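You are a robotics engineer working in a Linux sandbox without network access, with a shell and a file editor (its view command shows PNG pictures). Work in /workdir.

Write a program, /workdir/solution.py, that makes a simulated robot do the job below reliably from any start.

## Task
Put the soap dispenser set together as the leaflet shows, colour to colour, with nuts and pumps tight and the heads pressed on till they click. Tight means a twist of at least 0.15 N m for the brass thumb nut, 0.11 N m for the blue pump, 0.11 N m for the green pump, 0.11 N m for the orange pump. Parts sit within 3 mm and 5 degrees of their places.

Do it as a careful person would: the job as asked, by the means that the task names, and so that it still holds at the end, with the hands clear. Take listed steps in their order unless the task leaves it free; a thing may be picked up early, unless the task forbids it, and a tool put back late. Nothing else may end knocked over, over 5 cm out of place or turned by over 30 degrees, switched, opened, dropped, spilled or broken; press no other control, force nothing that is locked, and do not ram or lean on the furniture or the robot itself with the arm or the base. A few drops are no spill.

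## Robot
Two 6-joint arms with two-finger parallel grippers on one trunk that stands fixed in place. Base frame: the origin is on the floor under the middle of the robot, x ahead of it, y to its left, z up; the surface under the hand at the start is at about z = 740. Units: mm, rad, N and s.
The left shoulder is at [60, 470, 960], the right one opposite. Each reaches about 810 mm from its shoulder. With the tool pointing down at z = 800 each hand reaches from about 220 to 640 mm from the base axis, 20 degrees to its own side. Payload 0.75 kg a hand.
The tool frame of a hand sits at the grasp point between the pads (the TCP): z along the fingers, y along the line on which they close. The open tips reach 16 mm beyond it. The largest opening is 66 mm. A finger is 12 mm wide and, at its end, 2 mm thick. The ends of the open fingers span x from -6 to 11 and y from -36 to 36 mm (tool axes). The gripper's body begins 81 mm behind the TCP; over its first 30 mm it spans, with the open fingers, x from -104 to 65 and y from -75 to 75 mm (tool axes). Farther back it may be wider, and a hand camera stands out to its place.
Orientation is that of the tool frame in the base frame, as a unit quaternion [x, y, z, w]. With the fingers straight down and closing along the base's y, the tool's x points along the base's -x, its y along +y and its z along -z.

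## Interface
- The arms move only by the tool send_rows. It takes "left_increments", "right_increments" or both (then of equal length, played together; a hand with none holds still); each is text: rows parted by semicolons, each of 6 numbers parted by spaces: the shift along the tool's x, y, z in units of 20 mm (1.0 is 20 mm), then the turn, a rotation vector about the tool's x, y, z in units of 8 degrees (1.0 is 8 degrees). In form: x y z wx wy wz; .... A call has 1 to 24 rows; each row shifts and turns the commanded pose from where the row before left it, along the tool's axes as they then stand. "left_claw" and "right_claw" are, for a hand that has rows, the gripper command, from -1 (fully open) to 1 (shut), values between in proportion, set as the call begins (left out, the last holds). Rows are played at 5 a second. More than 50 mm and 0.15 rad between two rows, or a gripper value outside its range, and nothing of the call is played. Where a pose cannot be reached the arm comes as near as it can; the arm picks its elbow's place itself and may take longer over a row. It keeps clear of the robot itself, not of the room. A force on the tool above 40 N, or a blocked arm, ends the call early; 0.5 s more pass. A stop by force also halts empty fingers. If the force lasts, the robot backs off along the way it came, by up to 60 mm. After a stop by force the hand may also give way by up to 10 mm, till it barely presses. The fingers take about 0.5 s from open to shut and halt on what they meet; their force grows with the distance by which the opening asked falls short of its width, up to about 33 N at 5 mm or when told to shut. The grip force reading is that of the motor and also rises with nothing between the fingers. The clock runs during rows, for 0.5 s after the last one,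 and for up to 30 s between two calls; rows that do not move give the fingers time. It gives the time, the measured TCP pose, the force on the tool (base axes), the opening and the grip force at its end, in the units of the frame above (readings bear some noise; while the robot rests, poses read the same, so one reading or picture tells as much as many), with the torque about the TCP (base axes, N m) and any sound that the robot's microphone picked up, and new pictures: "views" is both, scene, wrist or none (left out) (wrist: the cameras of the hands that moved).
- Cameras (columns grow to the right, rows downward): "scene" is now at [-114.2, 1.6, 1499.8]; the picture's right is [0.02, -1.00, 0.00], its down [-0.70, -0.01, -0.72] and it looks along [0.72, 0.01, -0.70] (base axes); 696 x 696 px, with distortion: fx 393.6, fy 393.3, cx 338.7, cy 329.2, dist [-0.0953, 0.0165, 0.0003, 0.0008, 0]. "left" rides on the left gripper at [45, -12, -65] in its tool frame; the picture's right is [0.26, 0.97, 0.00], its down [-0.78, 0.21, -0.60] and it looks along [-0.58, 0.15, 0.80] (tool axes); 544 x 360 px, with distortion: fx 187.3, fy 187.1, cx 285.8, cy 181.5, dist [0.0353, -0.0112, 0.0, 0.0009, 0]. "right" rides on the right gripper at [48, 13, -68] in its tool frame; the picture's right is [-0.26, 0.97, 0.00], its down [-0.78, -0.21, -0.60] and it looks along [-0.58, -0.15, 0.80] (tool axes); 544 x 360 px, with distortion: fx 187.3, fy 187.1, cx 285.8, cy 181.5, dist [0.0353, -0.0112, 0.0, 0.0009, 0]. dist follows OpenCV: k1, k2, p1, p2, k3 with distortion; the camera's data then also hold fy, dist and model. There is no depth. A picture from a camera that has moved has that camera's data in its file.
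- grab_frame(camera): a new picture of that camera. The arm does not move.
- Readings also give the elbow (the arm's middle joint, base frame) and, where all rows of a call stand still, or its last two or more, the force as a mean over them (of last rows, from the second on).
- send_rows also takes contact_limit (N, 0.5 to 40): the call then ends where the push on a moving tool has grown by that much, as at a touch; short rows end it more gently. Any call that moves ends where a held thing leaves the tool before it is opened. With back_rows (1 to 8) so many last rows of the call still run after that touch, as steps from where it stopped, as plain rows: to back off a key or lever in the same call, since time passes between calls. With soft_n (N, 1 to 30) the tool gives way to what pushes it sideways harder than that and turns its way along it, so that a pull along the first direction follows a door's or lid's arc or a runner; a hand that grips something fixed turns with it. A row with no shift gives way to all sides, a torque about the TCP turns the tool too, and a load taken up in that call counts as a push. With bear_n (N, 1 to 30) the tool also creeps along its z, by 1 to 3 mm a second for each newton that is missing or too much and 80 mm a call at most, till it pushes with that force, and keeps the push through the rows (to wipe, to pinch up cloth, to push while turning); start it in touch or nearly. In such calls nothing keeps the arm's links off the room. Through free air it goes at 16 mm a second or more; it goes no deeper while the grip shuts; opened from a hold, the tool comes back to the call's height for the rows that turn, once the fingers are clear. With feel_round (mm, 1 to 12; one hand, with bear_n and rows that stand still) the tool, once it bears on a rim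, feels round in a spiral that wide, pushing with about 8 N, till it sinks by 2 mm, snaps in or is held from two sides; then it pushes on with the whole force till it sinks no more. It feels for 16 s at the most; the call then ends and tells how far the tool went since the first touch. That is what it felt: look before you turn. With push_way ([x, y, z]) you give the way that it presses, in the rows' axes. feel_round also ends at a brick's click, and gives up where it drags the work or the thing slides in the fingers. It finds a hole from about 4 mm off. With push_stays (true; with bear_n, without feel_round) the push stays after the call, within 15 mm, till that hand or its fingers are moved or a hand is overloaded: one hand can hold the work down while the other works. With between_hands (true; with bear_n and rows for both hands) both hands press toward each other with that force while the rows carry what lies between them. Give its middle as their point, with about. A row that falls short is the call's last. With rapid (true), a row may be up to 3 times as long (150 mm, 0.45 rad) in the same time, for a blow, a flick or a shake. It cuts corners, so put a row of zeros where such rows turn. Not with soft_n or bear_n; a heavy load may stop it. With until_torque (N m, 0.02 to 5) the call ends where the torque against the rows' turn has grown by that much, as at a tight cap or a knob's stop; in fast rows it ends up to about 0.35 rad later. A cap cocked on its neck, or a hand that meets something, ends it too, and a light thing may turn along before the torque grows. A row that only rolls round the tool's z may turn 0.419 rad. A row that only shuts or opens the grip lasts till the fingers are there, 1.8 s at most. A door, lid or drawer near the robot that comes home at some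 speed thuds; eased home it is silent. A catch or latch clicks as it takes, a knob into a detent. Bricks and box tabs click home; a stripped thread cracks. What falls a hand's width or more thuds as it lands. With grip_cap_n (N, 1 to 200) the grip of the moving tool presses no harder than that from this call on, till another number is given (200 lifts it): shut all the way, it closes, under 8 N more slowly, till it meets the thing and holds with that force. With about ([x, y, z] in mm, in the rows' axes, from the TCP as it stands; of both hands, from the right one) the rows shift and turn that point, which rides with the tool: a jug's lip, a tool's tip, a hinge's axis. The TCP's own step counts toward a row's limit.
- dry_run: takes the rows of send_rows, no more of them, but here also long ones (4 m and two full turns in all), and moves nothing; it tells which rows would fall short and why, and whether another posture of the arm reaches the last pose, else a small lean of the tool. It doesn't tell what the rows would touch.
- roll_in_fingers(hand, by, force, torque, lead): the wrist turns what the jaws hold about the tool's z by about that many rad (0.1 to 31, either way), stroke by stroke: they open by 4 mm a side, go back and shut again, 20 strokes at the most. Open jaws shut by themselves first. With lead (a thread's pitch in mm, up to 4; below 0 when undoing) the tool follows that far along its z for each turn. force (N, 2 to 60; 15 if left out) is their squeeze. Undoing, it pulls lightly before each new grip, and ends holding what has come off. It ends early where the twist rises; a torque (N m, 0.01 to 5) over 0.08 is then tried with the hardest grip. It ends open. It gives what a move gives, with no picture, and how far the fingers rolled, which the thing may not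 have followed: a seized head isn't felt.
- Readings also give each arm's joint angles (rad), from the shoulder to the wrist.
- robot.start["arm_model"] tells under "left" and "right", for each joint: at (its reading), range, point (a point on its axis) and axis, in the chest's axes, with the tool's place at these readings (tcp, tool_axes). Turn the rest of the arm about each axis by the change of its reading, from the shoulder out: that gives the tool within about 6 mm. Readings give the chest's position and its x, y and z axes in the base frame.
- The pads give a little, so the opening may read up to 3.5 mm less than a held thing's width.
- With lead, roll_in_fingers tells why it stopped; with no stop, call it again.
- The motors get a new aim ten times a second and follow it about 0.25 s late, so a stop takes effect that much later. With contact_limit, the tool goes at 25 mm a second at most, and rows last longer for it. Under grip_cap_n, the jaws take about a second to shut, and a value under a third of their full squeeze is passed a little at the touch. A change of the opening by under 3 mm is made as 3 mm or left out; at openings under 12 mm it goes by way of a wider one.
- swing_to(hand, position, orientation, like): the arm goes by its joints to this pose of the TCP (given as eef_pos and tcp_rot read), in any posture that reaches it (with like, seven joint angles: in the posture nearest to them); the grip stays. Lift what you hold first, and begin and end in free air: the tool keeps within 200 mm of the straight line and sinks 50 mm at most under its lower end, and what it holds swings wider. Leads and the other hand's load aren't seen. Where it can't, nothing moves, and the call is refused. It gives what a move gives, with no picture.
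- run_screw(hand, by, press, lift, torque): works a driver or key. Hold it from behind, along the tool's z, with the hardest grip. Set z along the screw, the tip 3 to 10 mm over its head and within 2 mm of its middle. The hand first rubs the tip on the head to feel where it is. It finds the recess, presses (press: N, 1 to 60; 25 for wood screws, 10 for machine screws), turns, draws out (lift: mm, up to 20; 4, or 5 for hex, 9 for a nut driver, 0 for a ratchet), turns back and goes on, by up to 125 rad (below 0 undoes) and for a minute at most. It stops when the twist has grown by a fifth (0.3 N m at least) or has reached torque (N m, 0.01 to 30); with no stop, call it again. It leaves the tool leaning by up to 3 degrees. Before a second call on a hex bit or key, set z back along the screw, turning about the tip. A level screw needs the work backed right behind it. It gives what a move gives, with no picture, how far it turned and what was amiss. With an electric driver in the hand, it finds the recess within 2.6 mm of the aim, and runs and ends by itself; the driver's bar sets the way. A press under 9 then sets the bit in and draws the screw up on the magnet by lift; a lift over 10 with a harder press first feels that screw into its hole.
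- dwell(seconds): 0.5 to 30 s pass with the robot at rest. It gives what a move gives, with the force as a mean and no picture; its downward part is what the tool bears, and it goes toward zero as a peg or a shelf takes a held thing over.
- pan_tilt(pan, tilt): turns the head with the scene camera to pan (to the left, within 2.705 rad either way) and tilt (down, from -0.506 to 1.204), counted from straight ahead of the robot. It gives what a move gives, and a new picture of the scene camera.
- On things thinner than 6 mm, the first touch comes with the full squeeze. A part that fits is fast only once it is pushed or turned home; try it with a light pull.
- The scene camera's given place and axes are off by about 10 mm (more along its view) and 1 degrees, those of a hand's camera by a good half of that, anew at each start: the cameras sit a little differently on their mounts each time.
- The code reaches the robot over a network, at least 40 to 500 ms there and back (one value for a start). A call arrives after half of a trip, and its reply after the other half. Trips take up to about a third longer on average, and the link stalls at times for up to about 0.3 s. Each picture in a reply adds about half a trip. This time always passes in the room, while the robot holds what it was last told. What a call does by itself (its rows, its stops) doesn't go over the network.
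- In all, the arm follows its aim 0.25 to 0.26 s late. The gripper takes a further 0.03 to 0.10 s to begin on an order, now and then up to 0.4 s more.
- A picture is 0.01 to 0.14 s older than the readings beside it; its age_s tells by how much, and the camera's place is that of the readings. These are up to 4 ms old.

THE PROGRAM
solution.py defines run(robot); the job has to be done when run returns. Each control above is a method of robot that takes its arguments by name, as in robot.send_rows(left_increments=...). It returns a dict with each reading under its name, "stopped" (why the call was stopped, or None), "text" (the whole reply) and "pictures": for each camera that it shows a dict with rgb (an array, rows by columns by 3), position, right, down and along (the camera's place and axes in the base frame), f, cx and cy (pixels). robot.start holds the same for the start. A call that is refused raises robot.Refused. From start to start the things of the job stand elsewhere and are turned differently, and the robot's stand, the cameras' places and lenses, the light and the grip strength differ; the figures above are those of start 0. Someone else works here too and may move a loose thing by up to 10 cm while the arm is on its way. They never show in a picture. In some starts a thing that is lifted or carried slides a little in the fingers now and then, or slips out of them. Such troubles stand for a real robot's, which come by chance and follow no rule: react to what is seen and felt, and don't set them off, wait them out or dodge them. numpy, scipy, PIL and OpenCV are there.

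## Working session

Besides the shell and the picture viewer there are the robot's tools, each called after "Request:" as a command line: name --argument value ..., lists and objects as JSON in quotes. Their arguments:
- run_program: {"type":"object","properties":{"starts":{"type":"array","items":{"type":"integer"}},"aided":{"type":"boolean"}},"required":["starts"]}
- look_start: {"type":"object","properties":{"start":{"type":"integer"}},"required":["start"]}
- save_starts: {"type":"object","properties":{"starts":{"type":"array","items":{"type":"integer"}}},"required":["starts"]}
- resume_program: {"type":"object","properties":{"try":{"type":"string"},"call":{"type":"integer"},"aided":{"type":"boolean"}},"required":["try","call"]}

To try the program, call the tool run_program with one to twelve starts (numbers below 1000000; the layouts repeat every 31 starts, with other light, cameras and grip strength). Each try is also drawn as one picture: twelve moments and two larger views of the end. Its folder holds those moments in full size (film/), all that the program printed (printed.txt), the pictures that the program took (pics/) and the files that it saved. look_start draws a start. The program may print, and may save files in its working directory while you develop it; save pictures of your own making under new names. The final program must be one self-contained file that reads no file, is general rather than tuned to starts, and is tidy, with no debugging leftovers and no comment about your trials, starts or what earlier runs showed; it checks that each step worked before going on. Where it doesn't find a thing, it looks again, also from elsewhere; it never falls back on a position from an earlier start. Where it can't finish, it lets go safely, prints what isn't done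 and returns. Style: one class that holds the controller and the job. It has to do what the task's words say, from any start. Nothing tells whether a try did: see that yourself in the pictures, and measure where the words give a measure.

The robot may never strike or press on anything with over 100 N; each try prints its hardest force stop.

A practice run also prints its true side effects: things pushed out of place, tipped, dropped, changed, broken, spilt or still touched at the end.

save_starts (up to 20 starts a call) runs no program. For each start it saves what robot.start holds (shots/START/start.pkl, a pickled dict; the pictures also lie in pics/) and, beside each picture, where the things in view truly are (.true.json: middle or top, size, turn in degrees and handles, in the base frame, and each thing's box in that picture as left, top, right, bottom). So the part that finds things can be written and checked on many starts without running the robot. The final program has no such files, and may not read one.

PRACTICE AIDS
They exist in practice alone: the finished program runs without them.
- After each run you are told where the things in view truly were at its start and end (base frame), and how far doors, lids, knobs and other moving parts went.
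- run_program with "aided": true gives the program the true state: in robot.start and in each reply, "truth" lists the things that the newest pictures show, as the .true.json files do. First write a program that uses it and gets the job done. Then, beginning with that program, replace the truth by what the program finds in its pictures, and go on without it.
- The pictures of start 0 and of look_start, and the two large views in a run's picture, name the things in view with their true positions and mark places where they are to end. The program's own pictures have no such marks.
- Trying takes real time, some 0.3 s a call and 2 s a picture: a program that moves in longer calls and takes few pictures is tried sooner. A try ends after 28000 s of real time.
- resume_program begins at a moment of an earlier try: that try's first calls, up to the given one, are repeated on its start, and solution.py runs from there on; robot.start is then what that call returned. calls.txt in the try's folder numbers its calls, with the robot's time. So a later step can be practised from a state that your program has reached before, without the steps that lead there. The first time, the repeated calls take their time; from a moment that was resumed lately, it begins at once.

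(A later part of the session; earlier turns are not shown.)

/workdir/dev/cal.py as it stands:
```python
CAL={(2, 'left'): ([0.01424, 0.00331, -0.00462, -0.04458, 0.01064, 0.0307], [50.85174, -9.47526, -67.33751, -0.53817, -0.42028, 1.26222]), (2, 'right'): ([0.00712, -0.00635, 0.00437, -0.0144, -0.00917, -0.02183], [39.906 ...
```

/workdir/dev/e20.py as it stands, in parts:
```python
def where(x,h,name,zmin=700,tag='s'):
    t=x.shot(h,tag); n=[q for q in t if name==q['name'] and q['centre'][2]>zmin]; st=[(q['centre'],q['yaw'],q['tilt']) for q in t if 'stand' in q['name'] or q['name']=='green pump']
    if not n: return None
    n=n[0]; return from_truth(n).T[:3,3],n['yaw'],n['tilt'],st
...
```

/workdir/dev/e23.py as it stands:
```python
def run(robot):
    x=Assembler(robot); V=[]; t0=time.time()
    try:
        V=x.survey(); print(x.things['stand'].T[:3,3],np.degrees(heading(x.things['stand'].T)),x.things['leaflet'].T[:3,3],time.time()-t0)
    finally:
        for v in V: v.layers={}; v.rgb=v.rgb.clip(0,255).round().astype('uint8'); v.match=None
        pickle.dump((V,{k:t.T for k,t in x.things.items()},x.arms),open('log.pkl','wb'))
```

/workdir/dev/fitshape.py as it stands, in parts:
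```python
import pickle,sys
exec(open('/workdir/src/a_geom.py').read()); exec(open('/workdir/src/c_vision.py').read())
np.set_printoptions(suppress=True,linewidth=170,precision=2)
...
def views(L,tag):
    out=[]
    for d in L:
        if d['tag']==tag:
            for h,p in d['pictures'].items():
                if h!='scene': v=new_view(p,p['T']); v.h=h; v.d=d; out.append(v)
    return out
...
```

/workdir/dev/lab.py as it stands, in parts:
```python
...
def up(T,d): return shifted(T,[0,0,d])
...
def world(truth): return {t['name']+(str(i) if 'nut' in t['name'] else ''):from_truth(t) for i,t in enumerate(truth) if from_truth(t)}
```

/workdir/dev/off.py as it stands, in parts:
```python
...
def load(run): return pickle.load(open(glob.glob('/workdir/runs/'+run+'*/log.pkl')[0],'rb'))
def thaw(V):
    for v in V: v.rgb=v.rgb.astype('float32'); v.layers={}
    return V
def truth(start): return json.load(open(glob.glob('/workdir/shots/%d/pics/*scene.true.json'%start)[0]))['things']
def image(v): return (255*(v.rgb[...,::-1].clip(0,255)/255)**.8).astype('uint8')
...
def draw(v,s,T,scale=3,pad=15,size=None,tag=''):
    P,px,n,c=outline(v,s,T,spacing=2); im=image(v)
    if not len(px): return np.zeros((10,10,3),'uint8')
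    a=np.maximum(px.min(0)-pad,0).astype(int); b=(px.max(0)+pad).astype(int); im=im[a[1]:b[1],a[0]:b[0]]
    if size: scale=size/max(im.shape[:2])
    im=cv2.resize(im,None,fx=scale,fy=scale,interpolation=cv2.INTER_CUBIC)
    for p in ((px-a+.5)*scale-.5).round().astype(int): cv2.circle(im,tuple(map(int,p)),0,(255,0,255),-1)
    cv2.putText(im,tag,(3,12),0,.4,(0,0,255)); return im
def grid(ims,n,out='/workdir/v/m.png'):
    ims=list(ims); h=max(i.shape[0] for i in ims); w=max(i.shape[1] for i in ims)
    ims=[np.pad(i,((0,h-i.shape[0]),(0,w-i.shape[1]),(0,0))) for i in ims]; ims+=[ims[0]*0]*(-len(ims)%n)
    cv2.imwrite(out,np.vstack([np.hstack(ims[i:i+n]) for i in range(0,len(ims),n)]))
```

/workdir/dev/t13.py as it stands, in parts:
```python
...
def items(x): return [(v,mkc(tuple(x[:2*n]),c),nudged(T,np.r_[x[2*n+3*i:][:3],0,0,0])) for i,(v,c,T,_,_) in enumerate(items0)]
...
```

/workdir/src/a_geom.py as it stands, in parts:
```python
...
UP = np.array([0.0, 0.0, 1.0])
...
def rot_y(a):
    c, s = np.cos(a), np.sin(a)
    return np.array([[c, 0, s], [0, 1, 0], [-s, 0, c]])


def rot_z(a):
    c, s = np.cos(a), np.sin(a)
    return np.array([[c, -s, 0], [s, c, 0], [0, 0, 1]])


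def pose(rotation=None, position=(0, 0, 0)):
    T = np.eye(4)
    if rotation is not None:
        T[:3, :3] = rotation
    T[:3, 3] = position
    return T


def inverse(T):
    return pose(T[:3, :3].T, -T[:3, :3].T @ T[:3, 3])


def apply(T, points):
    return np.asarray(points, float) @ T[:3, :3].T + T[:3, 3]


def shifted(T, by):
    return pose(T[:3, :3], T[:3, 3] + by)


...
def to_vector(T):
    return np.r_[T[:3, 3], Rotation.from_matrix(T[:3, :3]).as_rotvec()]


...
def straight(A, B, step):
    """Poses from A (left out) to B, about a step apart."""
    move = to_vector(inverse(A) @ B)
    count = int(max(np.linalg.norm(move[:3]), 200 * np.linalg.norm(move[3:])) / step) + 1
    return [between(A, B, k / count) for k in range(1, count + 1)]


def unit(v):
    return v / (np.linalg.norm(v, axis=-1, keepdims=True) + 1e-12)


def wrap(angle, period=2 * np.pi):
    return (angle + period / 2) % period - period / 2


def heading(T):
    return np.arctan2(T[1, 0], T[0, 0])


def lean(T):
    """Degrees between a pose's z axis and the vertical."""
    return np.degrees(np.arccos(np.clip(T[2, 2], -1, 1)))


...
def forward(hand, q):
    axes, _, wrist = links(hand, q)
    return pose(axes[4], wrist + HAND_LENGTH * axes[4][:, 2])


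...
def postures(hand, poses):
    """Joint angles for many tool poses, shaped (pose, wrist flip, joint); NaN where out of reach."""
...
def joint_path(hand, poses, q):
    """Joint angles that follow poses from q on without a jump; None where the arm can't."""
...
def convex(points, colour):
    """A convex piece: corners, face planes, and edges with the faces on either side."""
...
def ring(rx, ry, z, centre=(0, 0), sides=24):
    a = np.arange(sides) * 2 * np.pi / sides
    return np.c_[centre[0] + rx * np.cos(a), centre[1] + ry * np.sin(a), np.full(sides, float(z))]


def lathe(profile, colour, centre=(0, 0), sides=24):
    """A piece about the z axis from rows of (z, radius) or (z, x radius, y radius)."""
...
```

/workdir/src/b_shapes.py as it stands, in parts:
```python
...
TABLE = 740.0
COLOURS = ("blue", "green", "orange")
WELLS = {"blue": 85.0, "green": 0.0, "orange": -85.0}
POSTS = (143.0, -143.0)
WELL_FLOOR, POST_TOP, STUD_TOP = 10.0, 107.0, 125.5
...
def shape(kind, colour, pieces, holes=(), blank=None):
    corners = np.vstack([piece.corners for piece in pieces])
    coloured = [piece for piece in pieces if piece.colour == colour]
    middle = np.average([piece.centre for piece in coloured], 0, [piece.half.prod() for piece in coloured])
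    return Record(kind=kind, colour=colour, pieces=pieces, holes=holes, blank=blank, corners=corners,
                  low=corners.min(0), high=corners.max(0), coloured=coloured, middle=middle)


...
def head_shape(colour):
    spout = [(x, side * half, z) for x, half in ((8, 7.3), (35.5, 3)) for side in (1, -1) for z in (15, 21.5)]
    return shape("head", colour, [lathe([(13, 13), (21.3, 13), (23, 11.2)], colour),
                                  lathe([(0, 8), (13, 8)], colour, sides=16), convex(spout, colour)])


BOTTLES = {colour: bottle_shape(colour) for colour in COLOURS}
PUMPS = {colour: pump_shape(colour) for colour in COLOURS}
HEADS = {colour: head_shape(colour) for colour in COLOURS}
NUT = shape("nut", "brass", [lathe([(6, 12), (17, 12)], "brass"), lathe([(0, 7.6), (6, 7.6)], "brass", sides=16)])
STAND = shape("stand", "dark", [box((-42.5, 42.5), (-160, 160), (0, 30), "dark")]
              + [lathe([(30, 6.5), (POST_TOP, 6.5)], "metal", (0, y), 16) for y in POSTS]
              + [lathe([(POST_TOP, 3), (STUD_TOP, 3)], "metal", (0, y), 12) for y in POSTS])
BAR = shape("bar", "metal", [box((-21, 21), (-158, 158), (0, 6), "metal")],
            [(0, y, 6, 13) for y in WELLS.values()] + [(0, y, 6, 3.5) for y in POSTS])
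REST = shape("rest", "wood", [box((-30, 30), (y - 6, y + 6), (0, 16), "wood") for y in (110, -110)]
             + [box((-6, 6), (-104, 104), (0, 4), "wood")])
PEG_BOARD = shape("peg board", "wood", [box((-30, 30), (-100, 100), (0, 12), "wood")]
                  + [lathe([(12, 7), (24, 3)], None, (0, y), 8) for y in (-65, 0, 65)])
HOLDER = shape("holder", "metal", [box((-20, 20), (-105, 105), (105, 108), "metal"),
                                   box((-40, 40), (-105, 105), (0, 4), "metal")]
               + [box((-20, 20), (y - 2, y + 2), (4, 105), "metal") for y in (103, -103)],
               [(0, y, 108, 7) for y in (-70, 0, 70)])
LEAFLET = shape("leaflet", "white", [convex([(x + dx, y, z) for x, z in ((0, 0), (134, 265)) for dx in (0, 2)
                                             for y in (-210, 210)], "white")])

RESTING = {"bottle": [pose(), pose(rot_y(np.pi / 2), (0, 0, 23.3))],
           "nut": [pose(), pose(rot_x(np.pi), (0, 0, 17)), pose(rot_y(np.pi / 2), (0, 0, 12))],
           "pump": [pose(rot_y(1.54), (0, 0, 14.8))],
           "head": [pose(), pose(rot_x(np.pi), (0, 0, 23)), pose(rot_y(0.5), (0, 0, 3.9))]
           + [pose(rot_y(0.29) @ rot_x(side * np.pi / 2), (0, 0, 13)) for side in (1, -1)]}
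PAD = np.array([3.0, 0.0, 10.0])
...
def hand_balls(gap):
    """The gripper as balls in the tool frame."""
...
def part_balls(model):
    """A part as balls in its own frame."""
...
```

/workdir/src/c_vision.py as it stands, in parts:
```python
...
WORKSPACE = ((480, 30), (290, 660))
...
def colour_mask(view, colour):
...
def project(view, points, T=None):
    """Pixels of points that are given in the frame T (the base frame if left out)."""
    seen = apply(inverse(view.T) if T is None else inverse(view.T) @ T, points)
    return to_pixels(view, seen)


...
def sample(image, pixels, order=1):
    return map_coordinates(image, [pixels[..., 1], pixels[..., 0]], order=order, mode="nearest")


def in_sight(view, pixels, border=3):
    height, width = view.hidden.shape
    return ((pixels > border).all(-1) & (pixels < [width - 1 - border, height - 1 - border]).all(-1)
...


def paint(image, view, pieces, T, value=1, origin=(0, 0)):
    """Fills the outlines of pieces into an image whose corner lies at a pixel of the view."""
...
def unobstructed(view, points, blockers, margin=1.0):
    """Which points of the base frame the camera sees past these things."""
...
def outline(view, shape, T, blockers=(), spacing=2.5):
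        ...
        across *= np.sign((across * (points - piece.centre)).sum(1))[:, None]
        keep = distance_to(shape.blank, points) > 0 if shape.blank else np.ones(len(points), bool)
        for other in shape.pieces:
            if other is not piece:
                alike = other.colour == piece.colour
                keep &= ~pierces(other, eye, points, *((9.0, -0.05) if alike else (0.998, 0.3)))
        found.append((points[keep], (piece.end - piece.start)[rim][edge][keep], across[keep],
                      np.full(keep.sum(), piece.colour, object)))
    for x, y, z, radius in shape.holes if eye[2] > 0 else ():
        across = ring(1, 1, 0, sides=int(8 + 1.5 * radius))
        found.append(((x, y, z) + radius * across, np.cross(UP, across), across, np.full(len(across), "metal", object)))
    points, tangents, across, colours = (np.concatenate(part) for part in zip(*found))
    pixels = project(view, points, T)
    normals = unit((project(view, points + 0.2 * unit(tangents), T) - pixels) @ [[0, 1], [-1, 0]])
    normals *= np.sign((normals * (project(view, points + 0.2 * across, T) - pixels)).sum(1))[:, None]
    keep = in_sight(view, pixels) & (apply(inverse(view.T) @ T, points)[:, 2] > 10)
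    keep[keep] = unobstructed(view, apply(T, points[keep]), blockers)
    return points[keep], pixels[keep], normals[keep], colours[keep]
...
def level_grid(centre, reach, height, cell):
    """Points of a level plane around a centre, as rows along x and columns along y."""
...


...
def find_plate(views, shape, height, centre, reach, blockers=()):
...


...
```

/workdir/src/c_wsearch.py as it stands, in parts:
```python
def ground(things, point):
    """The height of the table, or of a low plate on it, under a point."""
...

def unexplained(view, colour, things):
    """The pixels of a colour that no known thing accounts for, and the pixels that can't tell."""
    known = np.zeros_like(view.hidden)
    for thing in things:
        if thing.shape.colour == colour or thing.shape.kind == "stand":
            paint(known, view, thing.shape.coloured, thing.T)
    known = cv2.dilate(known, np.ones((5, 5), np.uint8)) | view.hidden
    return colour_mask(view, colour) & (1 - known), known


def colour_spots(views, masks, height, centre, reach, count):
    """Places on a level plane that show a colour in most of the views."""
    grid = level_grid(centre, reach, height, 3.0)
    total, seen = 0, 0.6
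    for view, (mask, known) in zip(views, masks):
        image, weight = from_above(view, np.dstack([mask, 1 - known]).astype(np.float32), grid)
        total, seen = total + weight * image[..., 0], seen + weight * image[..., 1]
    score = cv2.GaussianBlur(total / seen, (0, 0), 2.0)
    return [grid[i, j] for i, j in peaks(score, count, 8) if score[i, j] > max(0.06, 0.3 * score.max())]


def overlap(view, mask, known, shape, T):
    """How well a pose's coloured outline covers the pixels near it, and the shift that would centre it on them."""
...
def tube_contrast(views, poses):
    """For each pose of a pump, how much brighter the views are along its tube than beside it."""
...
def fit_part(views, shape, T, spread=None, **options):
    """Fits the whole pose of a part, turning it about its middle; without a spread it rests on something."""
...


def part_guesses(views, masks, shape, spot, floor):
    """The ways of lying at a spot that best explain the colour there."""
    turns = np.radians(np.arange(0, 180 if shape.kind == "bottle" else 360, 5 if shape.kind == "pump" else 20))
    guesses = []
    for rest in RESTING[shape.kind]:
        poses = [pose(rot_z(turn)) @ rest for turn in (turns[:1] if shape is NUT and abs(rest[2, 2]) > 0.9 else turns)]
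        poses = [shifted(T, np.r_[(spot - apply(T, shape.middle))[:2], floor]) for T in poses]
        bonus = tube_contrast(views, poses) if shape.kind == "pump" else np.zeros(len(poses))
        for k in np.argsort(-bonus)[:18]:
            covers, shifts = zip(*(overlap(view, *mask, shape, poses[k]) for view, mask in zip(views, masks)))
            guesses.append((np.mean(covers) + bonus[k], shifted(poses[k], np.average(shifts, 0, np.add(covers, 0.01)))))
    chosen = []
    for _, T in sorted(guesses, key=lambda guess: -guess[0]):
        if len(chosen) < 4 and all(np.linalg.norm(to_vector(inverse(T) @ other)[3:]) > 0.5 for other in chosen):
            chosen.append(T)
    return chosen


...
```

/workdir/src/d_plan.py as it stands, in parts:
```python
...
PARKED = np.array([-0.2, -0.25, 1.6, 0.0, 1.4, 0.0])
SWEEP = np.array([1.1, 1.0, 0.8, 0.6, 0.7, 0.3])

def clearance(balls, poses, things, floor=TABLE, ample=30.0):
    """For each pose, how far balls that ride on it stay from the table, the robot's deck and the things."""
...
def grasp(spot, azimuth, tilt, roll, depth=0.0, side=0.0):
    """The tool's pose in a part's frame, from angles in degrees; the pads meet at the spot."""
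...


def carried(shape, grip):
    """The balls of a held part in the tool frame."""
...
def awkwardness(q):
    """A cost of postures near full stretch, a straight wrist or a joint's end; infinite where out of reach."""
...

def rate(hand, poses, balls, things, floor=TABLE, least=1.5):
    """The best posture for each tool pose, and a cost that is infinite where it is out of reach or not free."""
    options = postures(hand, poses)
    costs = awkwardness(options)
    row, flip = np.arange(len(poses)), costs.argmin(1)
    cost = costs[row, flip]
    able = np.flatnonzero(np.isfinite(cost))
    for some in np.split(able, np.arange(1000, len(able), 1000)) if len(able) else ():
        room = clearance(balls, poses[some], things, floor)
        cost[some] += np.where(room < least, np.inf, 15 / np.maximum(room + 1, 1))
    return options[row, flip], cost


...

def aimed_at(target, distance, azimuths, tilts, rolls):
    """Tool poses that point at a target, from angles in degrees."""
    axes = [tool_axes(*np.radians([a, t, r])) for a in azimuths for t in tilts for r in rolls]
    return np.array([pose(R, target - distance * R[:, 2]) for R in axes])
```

```bash
cd /workdir && python3 - <<'EOF'
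s=open('src/b_shapes.py').read()
s=s.replace('''lathe([(0, 7.6), (6, 7.6)], "brass", sides=16)])''','''lathe([(0, 7.6), (6, 7.6)], "brass", sides=16)],
            [(0, 0, 17, 2.9), (0, 0, 0, 2.9)])''')
s=s.replace('''lathe([(0, 8), (13, 8)], colour, sides=16), convex(spout, colour)])''','''lathe([(0, 8), (13, 8)], colour, sides=16), convex(spout, colour)])''')
s=s.replace('''"pump": [pose(rot_y(1.54), (0, 0, 14.8))]''','''"pump": [pose(rot_y(1.54), (0, 0, 14.8)), pose(rot_y(1.33), (0, 0, 14.6))]''')
open('src/b_shapes.py','w').write(s)
s=open('src/c_vision.py').read()
s=s.replace('''    for x, y, z, radius in shape.holes if eye[2] > 0 else ():
''','''    for x, y, z, radius in shape.holes:
        if unit(eye - (x, y, z))[2] * (1 if z else -1) < 0.2:
            continue
''')
open('src/c_vision.py','w').write(s)
s=open('src/c_wsearch.py').read()
a=s.index('def part_guesses'); 
s=s[:a]+'''def part_guesses(views, masks, shape, rest, spot, floor):
    """The headings that best explain the colour at a spot, for a part that rests in a given way."""
    upright = abs(rest[2, 2]) > 0.99
    span = {"nut": 1, "bottle": 180}.get(shape.kind, 360) if upright else 360
    poses = [pose(rot_z(turn)) @ rest for turn in np.radians(np.arange(0, span, 4 if shape.kind == "pump" else 20))]
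    poses = [shifted(T, np.r_[(spot - apply(T, shape.middle))[:2], floor]) for T in poses]
    bonus = tube_contrast(views, poses) if shape.kind == "pump" else np.zeros(len(poses))
    guesses = []
    for k in np.argsort(-bonus)[:18]:
        covers, shifts = zip(*(overlap(view, *mask, shape, poses[k]) for view, mask in zip(views, masks)))
        guesses.append((np.mean(covers) + bonus[k], shifted(poses[k], np.average(shifts, 0, np.add(covers, 0.01)))))
    guesses.sort(key=lambda guess: -guess[0])
    rivals = [guess for guess in guesses if np.linalg.norm(to_vector(inverse(guess[1]) @ guesses[0][1])[3:]) > 0.5]
    return [T for score, T in guesses[:1] + rivals[:1] if score > max(0.15, guesses[0][0] - 0.1)]


def views_of_spot(views, masks, spot, things, count=5):
    """The nearest views that show colour at a spot, with their masks; those with a clear sight come first."""
    around = spot + ring(4, 4, 0, sides=6)
    ranks = {}
    for k, view in enumerate(views):
        pixels = project(view, around)
        if (spot - view.T[:3, 3]) @ view.T[:3, 2] > 10 and (in_sight(view, pixels) * sample(masks[k][0], pixels, 0)).any():
            wide = spot + ring(18, 18, 0, sides=6)
            clear = (in_sight(view, project(view, wide)) & unobstructed(view, wide, things)).mean()
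            ranks[k] = np.linalg.norm(view.T[:3, 3] - spot) * (2 - clear)
    chosen = [k for k in sorted(ranks, key=ranks.get)[:count] if ranks[k] < 2.5 * min(ranks.values())]
    return [views[k] for k in chosen], [masks[k] for k in chosen]


def find_part(views, shape, things, centre, reach):
    """The best fit of a part that is none of the known things, scored from 0 to 1; None if no colour shows."""
    masks = [unexplained(view, shape.colour, things) for view in views]
    heights = (TABLE + 70, TABLE + 25) if shape.kind == "bottle" else (TABLE + 15,)
    fits = []
    for spot in [spot for height in heights for spot in colour_spots(views, masks, height, centre, reach, 4)]:
        near, near_masks = views_of_spot(views, masks, spot, things)
        for way, rest in enumerate(RESTING[shape.kind] if near else ()):
            for T in part_guesses(near, near_masks, shape, rest, spot, ground(things, spot)):
                fit = fit_part(near, shape, T, reaches=(5, 3, 2), blockers=things)
                fit.cover = np.mean([overlap(view, *mask, shape, fit.T)[0] for view, mask in zip(near, near_masks)])
                fit.score = fit.share * np.sqrt(fit.cover) * (0.85 if way else 1.0)
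                fits.append(fit)
    find_part.fits = sorted(fits, key=lambda fit: -fit.score)
    return max(fits, key=lambda fit: fit.score, default=None)

'''
open('src/c_wsearch.py','w').write(s)
EOF
cat > dev/t12.py <<'EOF'
exec(open('/workdir/dev/off.py').read())
import os
def one(run):
    ims=[]; out=[]
    st=int(run.split('start')[1])%31
    V,Th,arms=pickle.load(open('/workdir/runs/'+run+'/log.pkl','rb')); thaw(V); W=world(truth(st)); t0=time.time()
    things={'stand':Record(shape=STAND,T=Th['stand']),'leaflet':Record(shape=LEAFLET,T=Th['leaflet'])}; G=Th['stand']@inverse(W['dispenser stand'].T@pose(rot_z(round((heading(Th['stand'])-heading(W['dispenser stand'].T))/np.pi)*np.pi)))
    for n,s,z in (('neck bar',BAR,756),('peg board',PEG_BOARD,740),('pump holder',HOLDER,740)):
        f=find_plate(V,s,z,*WORKSPACE,blockers=list(things.values())); things[n]=Record(shape=s,T=f.T)
        e=np.linalg.norm(f.T[:3,3]-(G@W[n].T)[:3,3]) if n in W else -1
        out.append('%s %.1f/%.2f'%(n[:3],e,f.share))
    for n,s in [(c+' dispenser bottle',BOTTLES[c]) for c in COLOURS]+[('nut1',NUT),('nut2',NUT)]+[(c+' pump',PUMPS[c]) for c in COLOURS]+[(c+' pump head',HEADS[c]) for c in COLOURS]:
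        f=find_part(V,s,list(things.values()),*WORKSPACE)
        if f is None: out.append(n+' NONE'); continue
        things[n]=Record(shape=s,T=f.T); c=(s.low+s.high)/2
        w=min((w for w in W.values() if w.shape is s),key=lambda w:np.linalg.norm(w.T[:3,3]-f.T[:3,3]),default=things[n])
        e=np.linalg.norm(apply(f.T,c)-apply(G@w.T,c)); dl=lean(f.T)-lean(w.T); dy=np.degrees(wrap(heading(f.T)-heading(G@w.T),np.pi if s.kind=='bottle' else 2*np.pi)) if s.kind in('bottle','head') and lean(w.T)<5 else 0
        riv=[g for g in find_part.fits if np.linalg.norm(g.T[:3,3]-f.T[:3,3])>12 or np.arccos(min(1,g.T[:3,2]@f.T[:3,2]))>.4]
        bad=e>5 or abs(dl)>4 or abs(dy)>6
        out.append('%s%s%s %.1f/%.2f(%.2f)%s'%('*' if bad else '',s.colour[0],s.kind[0],e,f.score,riv[0].score if riv else 0,' l%d y%d'%(dl,dy) if bad else ''))
        if bad or f.score<.35: ims+=[draw(v,s,f.T,size=190,tag='%d %s'%(st,n)) for v in views_of_spot(V,[(1-v.hidden,0) for v in V],apply(f.T,s.middle),list(things.values())[:-1])[0][:2]]
    os.makedirs('/workdir/worlds',exist_ok=True); pickle.dump({k:t.T for k,t in things.items()},open('/workdir/worlds/%d.pkl'%st,'wb'))
    print(st,' '.join(out),'t%d'%(time.time()-t0),flush=True); return ims
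from multiprocessing import Pool
runs=[r for a in sys.argv[1:] for r in sorted(os.path.basename(p) for p in glob.glob('/workdir/runs/'+a))]
with Pool(2) as p: ims=sum(p.map(one,runs,1),[])
if ims: grid(ims[:48],8)
EOF
OMP_NUM_THREADS=1 python3 dev/t12.py '033_*' '034_*'
```

```text
0 nec 0.6/0.91 peg 1.8/0.86 pum -1.0/0.70 bb 2.2/0.65(0.32) gb 1.2/0.49(0.06) ob 1.4/0.72(0.16) bn 1.5/0.73(0.72) bn 2.1/0.72(0.49) bp 1.6/0.71(0.19) gp 3.8/0.53(0.11) op 2.3/0.54(0.25) bh 1.7/0.58(0.39) gh 0.9/0.74(0.37) oh 0.4/0.81(0.38) t18
2 nec 0.4/0.93 peg 0.8/0.82 pum 0.7/0.70 bb 1.0/0.67(0.21) gb 0.5/0.57(0.09) ob 1.6/0.73(0.18) bn 1.8/0.80(0.80) bn 1.7/0.80(0.57) bp 0.6/0.74(0.12) gp 2.4/0.48(0.12) op 1.0/0.74(0.15) bh 2.4/0.54(0.31) gh 1.0/0.61(0.42) oh 0.8/0.71(0.32) t18
1 nec 0.4/0.77 peg 1.5/0.92 pum 0.5/0.74 *bb 5.2/0.62(0.27) l0 y1 gb 0.3/0.52(0.10) ob 2.2/0.66(0.12) bn 4.7/0.63(0.53) bn 4.5/0.53(0.39) bp 2.2/0.76(0.13) gp 0.4/0.68(0.16) op 0.7/0.69(0.10) bh 0.8/0.79(0.42) gh 0.9/0.72(0.47) oh 1.5/0.71(0.36) t17
11 nec 0.5/0.95 peg 1.6/0.72 pum 1.0/0.65 bb 1.1/0.62(0.16) gb 0.8/0.51(0.13) ob 3.9/0.59(0.25) bn 2.2/0.72(0.65) bn 1.6/0.65(0.49) bp 3.5/0.64(0.10) gp 3.3/0.58(0.12) op 0.8/0.59(0.12) bh 1.5/0.63(0.34) gh 1.0/0.69(0.39) oh 3.7/0.60(0.33) t17
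14 nec 0.5/0.91 peg 1.4/0.79 pum 1.0/0.63 bb 1.1/0.61(0.20) gb 1.2/0.58(0.10) ob 0.9/0.66(0.18) bn 0.6/0.79(0.77) bn 0.6/0.77(0.50) bp 3.0/0.67(0.14) gp 3.1/0.52(0.16) op 1.1/0.78(0.15) *bh 6.5/0.68(0.42) l0 y0 gh 1.2/0.68(0.40) oh 2.4/0.64(0.28) t17
12 nec 1.1/0.91 peg 1.4/0.86 pum 1.6/0.54 bb 0.9/0.68(0.18) gb 0.5/0.57(0.09) ob 1.7/0.69(0.15) bn 1.0/0.82(0.75) bn 0.8/0.75(0.51) bp 2.1/0.51(0.13) gp 1.6/0.51(0.11) op 1.3/0.78(0.13) bh 3.0/0.63(0.37) gh 2.9/0.43(0.36) oh 3.4/0.51(0.26) t18
16 nec 0.3/0.86 peg 0.8/0.64 pum 1.5/0.60 bb 2.3/0.47(0.16) gb 1.3/0.43(0.10) ob 4.6/0.56(0.25) bn 1.3/0.73(0.57) bn 1.4/0.57(0.40) bp 1.0/0.60(0.16) gp 1.7/0.55(0.14) op 0.7/0.72(0.14) bh 1.1/0.80(0.57) gh 1.9/0.45(0.27) oh 1.9/0.54(0.41) t18
21 nec 0.9/0.84 peg 1.7/0.78 pum 0.9/0.67 bb 0.8/0.67(0.13) gb 0.4/0.53(0.15) ob 1.5/0.68(0.26) bn 0.8/0.78(0.77) bn 0.8/0.77(0.54) bp 3.1/0.71(0.15) gp 0.9/0.70(0.16) op 1.0/0.69(0.16) bh 2.5/0.75(0.40) gh 2.2/0.56(0.34) oh 1.6/0.67(0.37) t19
23 nec 0.8/0.97 peg 1.7/0.77 pum 1.5/0.67 bb 1.0/0.54(0.13) gb 1.1/0.55(0.11) ob 1.6/0.68(0.17) bn 1.0/0.83(0.80) bn 1.2/0.80(0.50) bp 3.2/0.63(0.10) gp 4.0/0.60(0.23) op 3.0/0.56(0.17) bh 2.8/0.53(0.29) gh 1.6/0.54(0.43) oh 3.8/0.65(0.38) t18
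26 nec 0.4/0.97 peg 1.6/0.86 pum 1.8/0.67 bb 1.1/0.64(0.09) *gb 7.8/0.34(0.24) l0 y-28 ob 0.7/0.73(0.15) bn 1.9/0.62(0.55) bn 3.5/0.55(0.45) bp 0.8/0.72(0.14) *gp 11.9/0.60(0.13) l0 y0 op 1.1/0.65(0.12) bh 1.3/0.81(0.41) gh 0.5/0.69(0.30) oh 1.9/0.64(0.43) t18
3 nec 1.0/0.82 peg 1.7/0.87 pum 1.6/0.72 *bb 4.7/0.47(0.20) l0 y-6 gb 1.6/0.50(0.09) ob 4.3/0.69(0.33) bn 0.4/0.73(0.61) bn 1.4/0.61(0.46) *bp 220.4/0.14(0.14) l-12 y0 gp 0.8/0.66(0.11) op 1.1/0.60(0.12) *bh 234.0/0.24(0.19) l0 y91 gh 0.9/0.76(0.36) oh 0.4/0.57(0.31) t18
4 nec 0.5/0.89 peg 1.5/0.87 pum 1.6/0.69 bb 2.7/0.62(0.24) gb 2.2/0.65(0.30) ob 0.9/0.66(0.19) bn 1.1/0.79(0.60) bn 2.8/0.60(0.43) bp 1.5/0.68(0.11) gp 0.8/0.43(0.13) op 0.8/0.77(0.14) bh 0.7/0.72(0.43) gh 0.6/0.71(0.38) oh 0.8/0.75(0.42) t18
8 nec 1.2/0.91 peg 1.9/0.80 pum 1.8/0.59 bb 1.7/0.56(0.07) gb 1.1/0.50(0.24) ob 1.6/0.73(0.12) bn 1.0/0.80(0.69) bn 0.7/0.69(0.41) bp 2.1/0.70(0.17) gp 2.2/0.43(0.15) op 3.0/0.64(0.18) bh 4.3/0.55(0.26) *gh 16.9/0.60(0.27) l0 y-1 oh 4.4/0.71(0.39) t18
7 nec 1.1/0.90 peg 1.1/0.70 pum 2.7/0.56 bb 3.0/0.70(0.18) gb 1.7/0.51(0.10) ob 3.0/0.69(0.25) bn 2.1/0.64(0.63) bn 3.1/0.63(0.51) bp 2.9/0.69(0.13) *gp 6.6/0.62(0.13) l0 y0 op 1.5/0.69(0.15) bh 1.9/0.68(0.45) gh 1.6/0.71(0.40) oh 2.1/0.68(0.32) t19
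```

View /workdir/v/m.png

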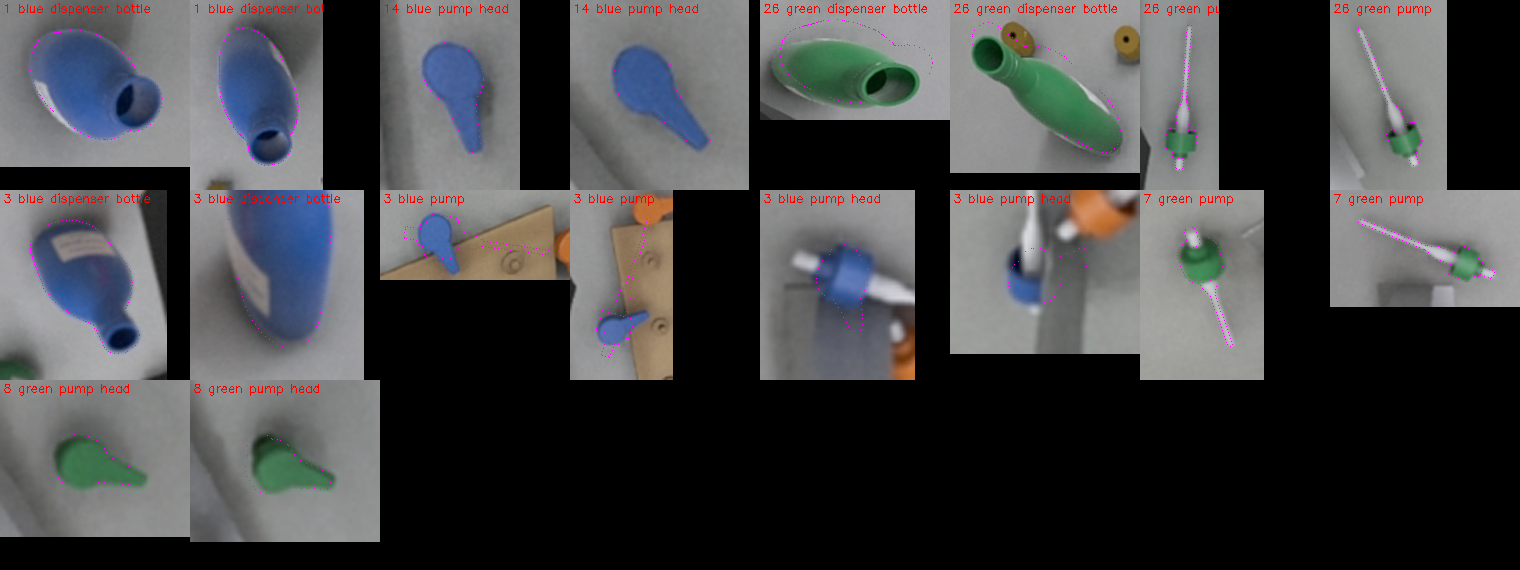

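```bash
cd /workdir && cat > dev/t14.py <<'EOF'
exec(open('/workdir/dev/off.py').read())
V,Th,arms=load('034_start3'); thaw(V); Wd=pickle.load(open('worlds/3.pkl','rb'))
things=[Record(shape=s,T=Wd[n]) for n,s in (('stand',STAND),('pump holder',HOLDER),('peg board',PEG_BOARD),('blue dispenser bottle',BOTTLES['blue']))]
masks=[unexplained(v,'blue',things) for v in V]
sp=colour_spots(V,masks,755,*WORKSPACE,6); print(sp)
f=find_part(V,PUMPS['blue'],things,*WORKSPACE)
for g in find_part.fits: print(g.T[:3,3],g.T[:3,2],g.share,g.cover)
s=np.array([497,-450,755.]); near,m=views_of_spot(V,masks,s,things); ims=[]
for v,(a,b) in zip(near,m):
    p=project(v,s).astype(int); w=np.s_[max(p[1]-50,0):p[1]+50,max(p[0]-50,0):p[0]+50]
    ims+=[cv2.resize(image(v)[w],None,fx=3,fy=3),cv2.resize(np.dstack([a*255,a*255,b*120])[w],None,fx=3,fy=3)]
grid(ims,4)
EOF
python3 dev/t14.py
```

```text
[array([ 307., -312.,  755.])]
[ 314.5  -302.96  751.83] [-0.46 -0.85  0.26] 0.21862448517994212 0.5845022029172199
[ 313.02 -321.39  751.93] [-0.4   0.92  0.  ] 0.18023144573098998 0.5613088149445696
[ 314.76 -303.57  754.04] [-0.47 -0.88  0.01] 0.1512731219855585 0.5785760706890013
[ 320.34 -316.71  752.33] [-0.93  0.25  0.27] 0.1720891979296711 0.5885863480115213
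```

View /workdir/v/m.png

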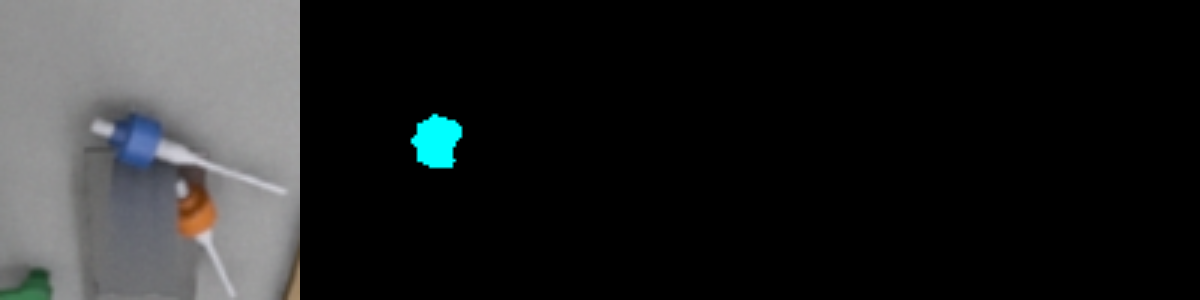

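```bash
cd /workdir && python3 - <<'EOF'
s=open('src/c_wsearch.py').read()
a=s.index('def unexplained'); b=s.index('def colour_spots')
s=s[:a]+'''def unexplained(view, colour, things):
    """The pixels of a colour that no known thing accounts for, and the pixels that can't tell."""
    known, screened = np.zeros_like(view.hidden), np.zeros_like(view.hidden)
    for thing in things:
        if thing.shape.colour == colour or thing.shape is STAND:
            paint(known, view, thing.shape.coloured, thing.T)
        elif thing.shape.high[2] > 100 and thing.shape is not LEAFLET:
            paint(screened, view, [piece for piece in thing.shape.pieces if piece.centre[2] > 20], thing.T)
    known = cv2.dilate(known, np.ones((5, 5), np.uint8)) | view.hidden
    mask = colour_mask(view, colour) & (1 - known)
    return mask, known | (screened & (1 - mask))


'''+s[b:]
s=s.replace("max(0.06, 0.3 * score.max())","max(0.06, 0.2 * score.max())")
s=s.replace('''                fit = fit_part(near, shape, T, reaches=(5, 3, 2), blockers=things)
''','''                fit = fit_part(near, shape, T, reaches=(5, 3, 2), blockers=things)
                if shape.kind == "bottle" and fit.share > 0.25:
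                    fit = max(fit, fit_part(near, shape, fit.T, reaches=(14, 10, 7, 5, 3, 2), blockers=things),
                              key=lambda fit: fit.share)
''')
open('src/c_wsearch.py','w').write(s)
s=open('dev/t12.py').read()
s=s.replace("default=things[n])","default=Record(T=inverse(G)@f.T))")
open('dev/t12.py','w').write(s)
EOF
OMP_NUM_THREADS=1 python3 dev/t12.py '033_*' '034_*' | grep -o '^[0-9]*\|\*[^*]*y-\?[0-9]*\|t[0-9]*$\|[a-z]* [0-9.]*/0.[0-3][0-9]' | tr '\n' ' '
```

```text
2 t22 0 t22 1 *bb 5.3/0.63(0.34) l0 y1 t21 11 t21 12 t21 14 t22 16 *ob 5.6/0.55(0.30) l1 y0 t19 21 t21 23 *gb 1.7/0.55(0.09) l1 y-7 t21 26 *gb 5.7/0.37(0.09) l0 y-3 t22 3 *bb 4.7/0.47(0.13) l0 y-6 t22 4 t22 7 *gp 6.6/0.63(0.13) l0 y0 t23 8 *gb 1.0/0.57(0.11) l1 y-6 t22 
```

```bash
cd /workdir
python3 - <<'EOF'
s=open('src/d_plan.py').read()
s=s.replace('''def rate(hand, poses, balls, things, floor=TABLE, least=1.5):
    """The best posture for each tool pose, and a cost that is infinite where it is out of reach or not free."""
    options = postures(hand, poses)
    costs = awkwardness(options)
''','''def rate(hand, poses, balls, things, floor=TABLE, least=1.5, near=None):
    """The best posture for each tool pose, and a cost that is infinite where it is out of reach or not free."""
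    options = postures(hand, poses)
    costs = awkwardness(options)
    if near is not None:
        costs += 0.3 * np.nan_to_num(np.abs(options - near)[..., 3:].sum(-1))
''')
s=s.replace('''    for some in np.split(able, np.arange(1000, len(able), 1000)) if len(able) else ():''','''    for some in np.split(able, np.arange(500, len(able), 500)) if len(able) and things is not None else ():''')
s=s.replace('''def aimed_at(''','''def way_out(hand, q, balls, things, ways):
    """Of ways, each a list of shifts from the tool's pose at q, the one with most room; None if none is free."""
    T = forward(hand, q)
    least = min(clearance(balls, T[None], things)[0] - 1.0, 1.0)
    best, most = None, -np.inf
    for rank, shifts in enumerate(ways):
        stops = [T] + [shifted(T, shift) for shift in shifts]
        poses = [step for a, b in zip(stops, stops[1:]) for step in straight(a, b, 7)]
        path = joint_path(hand, poses, q)
        room = clearance(balls, np.array(poses), things)
        if path and room.min() >= least and room[-1] > 6:
            worth = np.minimum(room, 6).mean() + np.minimum(room, 1).min() + 0.3 * min(room[-1], 18) - 0.1 * rank
            if worth > most:
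                best, most = Record(stops=stops[1:], q=path[-1]), worth
    return best


def ways_back(T):
    """Ways for an empty hand to come to a grasp or to leave it."""
    back = -STANDOFF * T[:3, 2]
    return [[back, back + 25 * UP], [back], [back, 2 * back], [back, back + 60 * UP], [back, 3 * back],
            [back, back + 110 * UP], [back / 2, back / 2 + 60 * UP]]


def ways_up(T):
    """Ways to take a part from where it lies."""
    level = [np.array([np.cos(a), np.sin(a), 0]) for a in np.arange(0, 6.2, np.pi / 4)]
    return ([[50 * UP], [130 * UP], [15 * UP, 15 * UP - 70 * T[:3, 2]], [4 * UP, 4 * UP - 110 * T[:3, 2]]]
            + [[6 * UP, 6 * UP + far * way, 50 * UP + far * way] for far in (25, 70) for way in level])


def aimed_at(''')
s=s.replace("SWEEP = np","STANDOFF, SLACK = 45.0, 12.0\nSWEEP = np")
s+='''def grasp_rows(kind):
    """The grasps of a kind of part: tool pose, width, cost, and whether the part can be fitted so held."""
    def around(z, width, tilts, cost=0.0, azimuths=(0,), fits=90):
        return [(grasp((0, 0, z), azimuth, tilt, roll), width, cost + abs(wrap(azimuth, 180)) / 20 * (kind == "head"),
                 tilt <= fits) for azimuth in azimuths for tilt in tilts for roll in (0, 180)]

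    if kind == "bottle":
        return around(109, 22, range(0, 121, 10), azimuths=range(0, 180, 10))
    if kind == "bar":
        return [(grasp((0, y, 3), 90, tilt, roll), 42, abs(y) / 5 + tilt / 40, True)
                for y in (0, -15, 15) for tilt in range(0, 46, 3) for roll in (0, 180)]
    if kind == "nut":
        return around(12, 24, range(0, 181, 10))
    if kind == "pump":
        return (around(9, 30, range(30, 151, 6)) + around(-10, 12, range(40, 141, 10), 1.5, fits=0)
                + around(-55, 4, range(40, 141, 10), 5, fits=0))
    return (around(17, 26, range(0, 181, 10), azimuths=(-20, -10, 0, 10, 20, 160, 170, 180, 190, 200))
            + around(5, 16, range(110, 181, 10), -3, azimuths=(60, 75, 90, 105, 120, 240, 255, 270, 285, 300))
            + [(grasp((23, 0, 18.2), azimuth, 0, roll, side=90), 6.5, 2.0, True)
               for azimuth in range(-30, 211, 15) for roll in (0, 180)])


@lru_cache(maxsize=None)
def grasp_table(kind):
    """The grasps in which only the pads touch the part, each in all turns that leave the part the same."""
    shape = {"bottle": BOTTLES["blue"], "bar": BAR, "nut": NUT, "pump": PUMPS["blue"], "head": HEADS["blue"]}[kind]
    aloft = Record(shape=shape, T=pose(None, (2000, 0, 2000)))
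    rows = [row for row in grasp_rows(kind)
            if clearance(hand_balls(row[1]), (aloft.T @ row[0])[None], [aloft])[0] > -1.0
            and clearance(hand_balls(row[1] + SLACK), np.array([aloft.T @ row[0] @ pose(None, -back * UP)
                                                                for back in (0, 10, 25)]), [aloft]).min() > 1.5]
    poses, widths, costs, fits = map(np.array, zip(*rows))
    spins = np.array([pose(rot_z(np.radians(a))) for a in range(0, 360, {"nut": 10, "pump": 10, "head": 360}.get(kind, 180))])
    sight = np.degrees(np.arccos(np.clip(-poses[:, 2, :3] @ unit(PAD - [48, 0, -68]), -1, 1)))
    fitting = np.where(fits, 0.05 * np.maximum(30 - sight, 0) + 0.1 * np.maximum(sight - 75, 0), np.inf)
    return Record(poses=spins[None] @ poses[:, None], spins=spins, widths=widths, costs=np.maximum(costs, 0), fitting=fitting)


def pose_costs(hand, tools, balls, things, lift, near=None):
    """Postures and costs of tool poses from which the tool can also be drawn back and lifted."""
    q, cost = rate(hand, tools, balls, things, near=near)
    for away in (tools @ pose(None, -0.7 * STANDOFF * UP), pose(None, lift * UP) @ tools):
        able = np.isfinite(cost)
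        if able.any():
            cost[able] = 0.75 * cost[able] + 0.25 * rate(hand, away[able], balls, things)[1]
    return q, cost


def hold_costs(hand, shape, T, things, lift=12.0, extra=0.0):
    """For each grasp of a part at a pose: its cost and the arm's posture. With things None only reach counts."""
    table = grasp_table(shape.kind)
    tools = T @ table.poses
    cost, q = np.full(tools.shape[:2], np.inf), np.zeros(tools.shape[:2] + (6,))
    corners = np.array([(x, y, z, 1) for x, side, z in ((-110, 18, -98), (62, 20, -74), (0, 70, -80)) for y in (side, -side)])
    able = ((tools[..., 2, :] @ corners.T).min(-1) > TABLE + 8) & np.isfinite(table.costs + extra)[:, None]
    for width in np.unique(table.widths[able.any(1)]):
        some = able & (table.widths == width)[:, None]
        q[some], cost[some] = (rate(hand, tools[some], None, None) if things is None
                               else pose_costs(hand, tools[some], hand_balls(width + SLACK), things, lift))
    row, spin = np.arange(len(cost)), cost.argmin(1)
    return cost[row, spin] + extra, q[row, spin]


def fitting_costs(shape, goals, things):
    """For each hand and grasp, the cost of fitting a part at the best of its goals, given as (cost, pose)."""
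    table = grasp_table(shape.kind)
    return {hand: table.costs + np.min([cost + hold_costs(hand, shape, T, things, LIFT[shape.kind], table.fitting)[0]
                                        for cost, T in goals], 0) for hand in HANDS}


def free_places(shape, T, things):
    """Poses in which a part that is at T could be laid down among the things, each with a cost."""
    middles = np.array([apply(thing.T, thing.shape.middle)[:2] for thing in things if thing.shape is not LEAFLET])
    hull = ConvexHull(middles).equations
    spots = level_grid(*WORKSPACE, TABLE, 35).reshape(-1, 3)
    spots = spots[(spots[:, :2] @ hull[:, :2].T + hull[:, 2]).max(1) < 0]
    rests = RESTING[shape.kind][:1]
    if shape.kind in ("nut", "head") and lean(T) > 45:
        rests = rests + RESTING[shape.kind][-2 if shape.kind == "head" else -1:]
    places = []
    for rest in rests:
        span = 180 if shape.kind == "bottle" else 1 if shape is NUT and rest is rests[0] else 360
        poses = np.array([pose(rot_z(turn), spot) @ rest for spot in spots for turn in np.radians(np.arange(0, span, 45))])
        room = clearance(part_balls(shape), poses, things, floor=0, ample=60)
        best = np.argsort(-room + 0.06 * np.abs(poses[:, 1, 3]))[:400]
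        places += [((60 - room[k]) / 30, poses[k]) for k in best if room[k] > 14]
    return places


def stopovers(shape, T, picks, fittings, things, later):
    """Places to lay a part down on its way, each with the cost of fitting it from there among the later things."""
    table = grasp_table(shape.kind)

    def onward(place, among):
        return min(ONWARD_UNKNOWN, *(hold_costs(hand, shape, place, among, extra=fittings[hand])[0].min() for hand in HANDS))

    rough = []
    for cost, place in free_places(shape, T, things + [thing for thing in later if not any(thing is t for t in things)]):
        there = min(hold_costs(hand, shape, place, None, extra=picks[hand] + table.costs)[0].min() for hand in HANDS)
        if np.isfinite(there):
            rough.append((cost + there + onward(place, None), cost, place))
    rough.sort(key=lambda entry: entry[0])
    return [(cost + onward(place, later), place) for _, cost, place in rough[:12] + rough[12:120:6]]


def plan_moves(shape, T, goals, things, later=None):
    """Ways to take a part toward its goals, best first. With later things given, it is only to be set aside."""
    table = grasp_table(shape.kind)
    picks, stances = {}, {}
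    for hand in HANDS:
        picks[hand], stances[hand] = hold_costs(hand, shape, T, things)
    fittings = fitting_costs(shape, goals, later or things)
    routes = [] if later else [({hand: picks[hand] + fittings[hand] for hand in HANDS}, None)]
    if shape is not BAR and (later or min(costs.min() for costs in routes[0][0].values()) > DETOUR + 3):
        stops = stopovers(shape, T, picks, fittings, things, later or things)
        routes += [({hand: DETOUR + np.min([cost + hold_costs(hand, shape, place, things, 40, picks[hand] + table.costs)[0]
                                            for cost, place in stops], 0) for hand in HANDS}, stops)] if stops else []
    moves = [Record(cost=costs[hand][k], hand=hand, width=table.widths[k], q=stances[hand][k], stops=stops)
             for costs, stops in routes for hand in HANDS for k in np.flatnonzero(np.isfinite(costs[hand]))]
    return sorted(moves, key=lambda move: move.cost)


def first_free(moves, shape, T, things):
    """The first of the moves whose grasp can be got at and left again with the part."""
    for move in moves[:150]:
        tool = forward(move.hand, move.q)
        move.grasp = inverse(T) @ tool
        move.entry = way_out(move.hand, move.q, hand_balls(move.width + SLACK), things + [Record(shape=shape, T=T)], ways_back(tool))
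        laden = np.vstack([hand_balls(move.width), carried(shape, inverse(move.grasp))])
        if move.entry and way_out(move.hand, move.q, laden, things, ways_up(tool)):
            return move
    return None


'''
s=s.replace("SWEEP = np",'''DETOUR, ONWARD_UNKNOWN = 3.0, 25.0
LIFT = {"bottle": 45.0, "bar": 45.0, "nut": 30.0, "pump": 115.0, "head": 30.0}
SWEEP = np''')
open('src/d_plan.py','w').write(s)
s=open('src/b_shapes.py').read()
s=s.replace('''RESTING = {''','''SEATS = {"neck bar": (0, POST_TOP), "left nut": (POSTS[0], 119.5), "right nut": (POSTS[1], 119.5),
         **{f"{colour} {kind}": (WELLS[colour], z) for colour in COLOURS
            for kind, z in (("bottle", WELL_FLOOR), ("pump", 120.0), ("head", 143.5))}}
RESTING = {"bar": [pose()],
           ''').replace('''           "bottle": [pose(), pose(rot_y''','''           "bottle": [pose(), pose(rot_y''')
open('src/b_shapes.py','w').write(s)
EOF
cat > dev/t15.py <<'EOF'
exec(open('/workdir/dev/off.py').read())
def getworld(st):
    Wd=pickle.load(open('/workdir/worlds/%d.pkl'%st,'rb')); th={}
    sh={'stand':STAND,'leaflet':LEAFLET,'neck bar':BAR,'peg board':PEG_BOARD,'pump holder':HOLDER}
    for n,T in Wd.items():
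        c=n.split()[0]
        if n in sh: th[n]=Record(shape=sh[n],T=T)
        elif 'nut' in n: th[n]=Record(shape=NUT,T=T)
        elif 'bottle' in n: th[c+' bottle']=Record(shape=BOTTLES[c],T=T)
        elif 'head' in n: th[c+' head']=Record(shape=HEADS[c],T=T)
        else: th[n]=Record(shape=PUMPS[c],T=T)
    a,b=sorted([th.pop('nut1'),th.pop('nut2')],key=lambda t:-t.T[1,3]); th['left nut'],th['right nut']=a,b
    th['rest']=Record(shape=REST,T=up(th['neck bar'].T,-16)); return th
def goals(th,n):
    T=th['stand'].T@pose(None,(0,*SEATS[n]))
    return [(abs(wrap(a,360))/120,T@pose(rot_z(np.radians(180+a)))) for a in range(0,360,30)] if 'head' in n else [(0,T)]
def desc(m,T):
    if m is None: return 'NONE'
    tool=forward(m.hand,m.q); return '%s%s %.0f w%d t%d'%(m.hand[0],'+' if m.stops else '',m.cost,m.width,180-lean(tool))
def one(st):
    th=getworld(st); out=[]; t0=time.time()
    for n in [c+' bottle' for c in COLOURS[::-1]]+['neck bar','left nut','right nut']+[c+' '+k for k in('pump','head') for c in COLOURS]:
        t=th[n]; others=[o for k,o in th.items() if k!=n]; G=goals(th,n)
        m=first_free(plan_moves(t.shape,t.T,G,others),t.shape,t.T,others)
        s='%s%s:%s'%(n[0],n.split()[1][:2],desc(m,t.T))
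        if m and m.stops: s+='>%.0f'%min(c for c,_ in m.stops)
        out.append(s); t.T=G[0][1]
    print(st,' | '.join(out),'t%d'%(time.time()-t0),flush=True)
if __name__=='__main__':
    for k in ('bottle','bar','nut','pump','head'): t=grasp_table(k); print(k,t.poses.shape,len(grasp_rows(k)),{w:int((t.widths==w).sum()) for w in set(t.widths)})
    from multiprocessing import Pool
    with Pool(2) as p: p.map(one,[int(a) for a in sys.argv[1:]],1)
EOF
OMP_NUM_THREADS=1 timeout 550 python3 dev/t15.py 0 2 3 8
```

```text
bottle (402, 2, 4, 4) 468 {np.int64(22): 402}
bar (90, 2, 4, 4) 96 {np.int64(42): 90}
nut (38, 36, 4, 4) 38 {np.int64(24): 38}
pump (74, 36, 4, 4) 86 {np.int64(12): 12, np.int64(4): 22, np.int64(30): 40}
head (542, 1, 4, 4) 574 {np.float64(16.0): 130, np.float64(26.0): 380, np.float64(6.5): 32}
2 obo:l 1 w22 t30 | gbo:l 1 w22 t19 | bbo:l 1 w22 t0 | nba:l 3 w42 t18 | lnu:l 3 w24 t0 | rnu:l 5 w24 t49 | bpu:NONE | gpu:r 2 w30 t34 | opu:r+ 11 w12 t20>4 | bhe:r 5 w26 t50 | ghe:r 7 w26 t39 | ohe:l 2 w26 t39 t5
0 obo:l 2 w22 t60 | gbo:l 1 w22 t40 | bbo:l 1 w22 t20 | nba:l 7 w42 t36 | lnu:l 3 w24 t40 | rnu:l+ 10 w24 t50>3 | bpu:r+ 10 w30 t11>4 | gpu:r 8 w30 t23 | opu:NONE | bhe:r+ 8 w26 t20>3 | ghe:r 7 w26 t49 | ohe:l 5 w26 t50 t7
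3 obo:l 1 w22 t59 | gbo:l 1 w22 t30 | bbo:l 1 w22 t10 | nba:l 3 w42 t30 | lnu:l 3 w24 t29 | rnu:NONE | bpu:r+ 16 w4 t41>4 | gpu:l 3 w30 t16 | opu:r+ 36 w12 t34>7 | bhe:r 5 w26 t40 | ghe:r+ 13 w26 t10>4 | ohe:NONE t5
8 obo:l 2 w22 t69 | gbo:l 1 w22 t59 | bbo:l 1 w22 t29 | nba:r 4 w42 t36 | lnu:l 3 w24 t20 | rnu:NONE | bpu:r+ 11 w30 t25>3 | gpu:NONE | opu:r+ 9 w30 t20>3 | bhe:r 5 w26 t50 | ghe:NONE | ohe:r 5 w26 t10 t5
```

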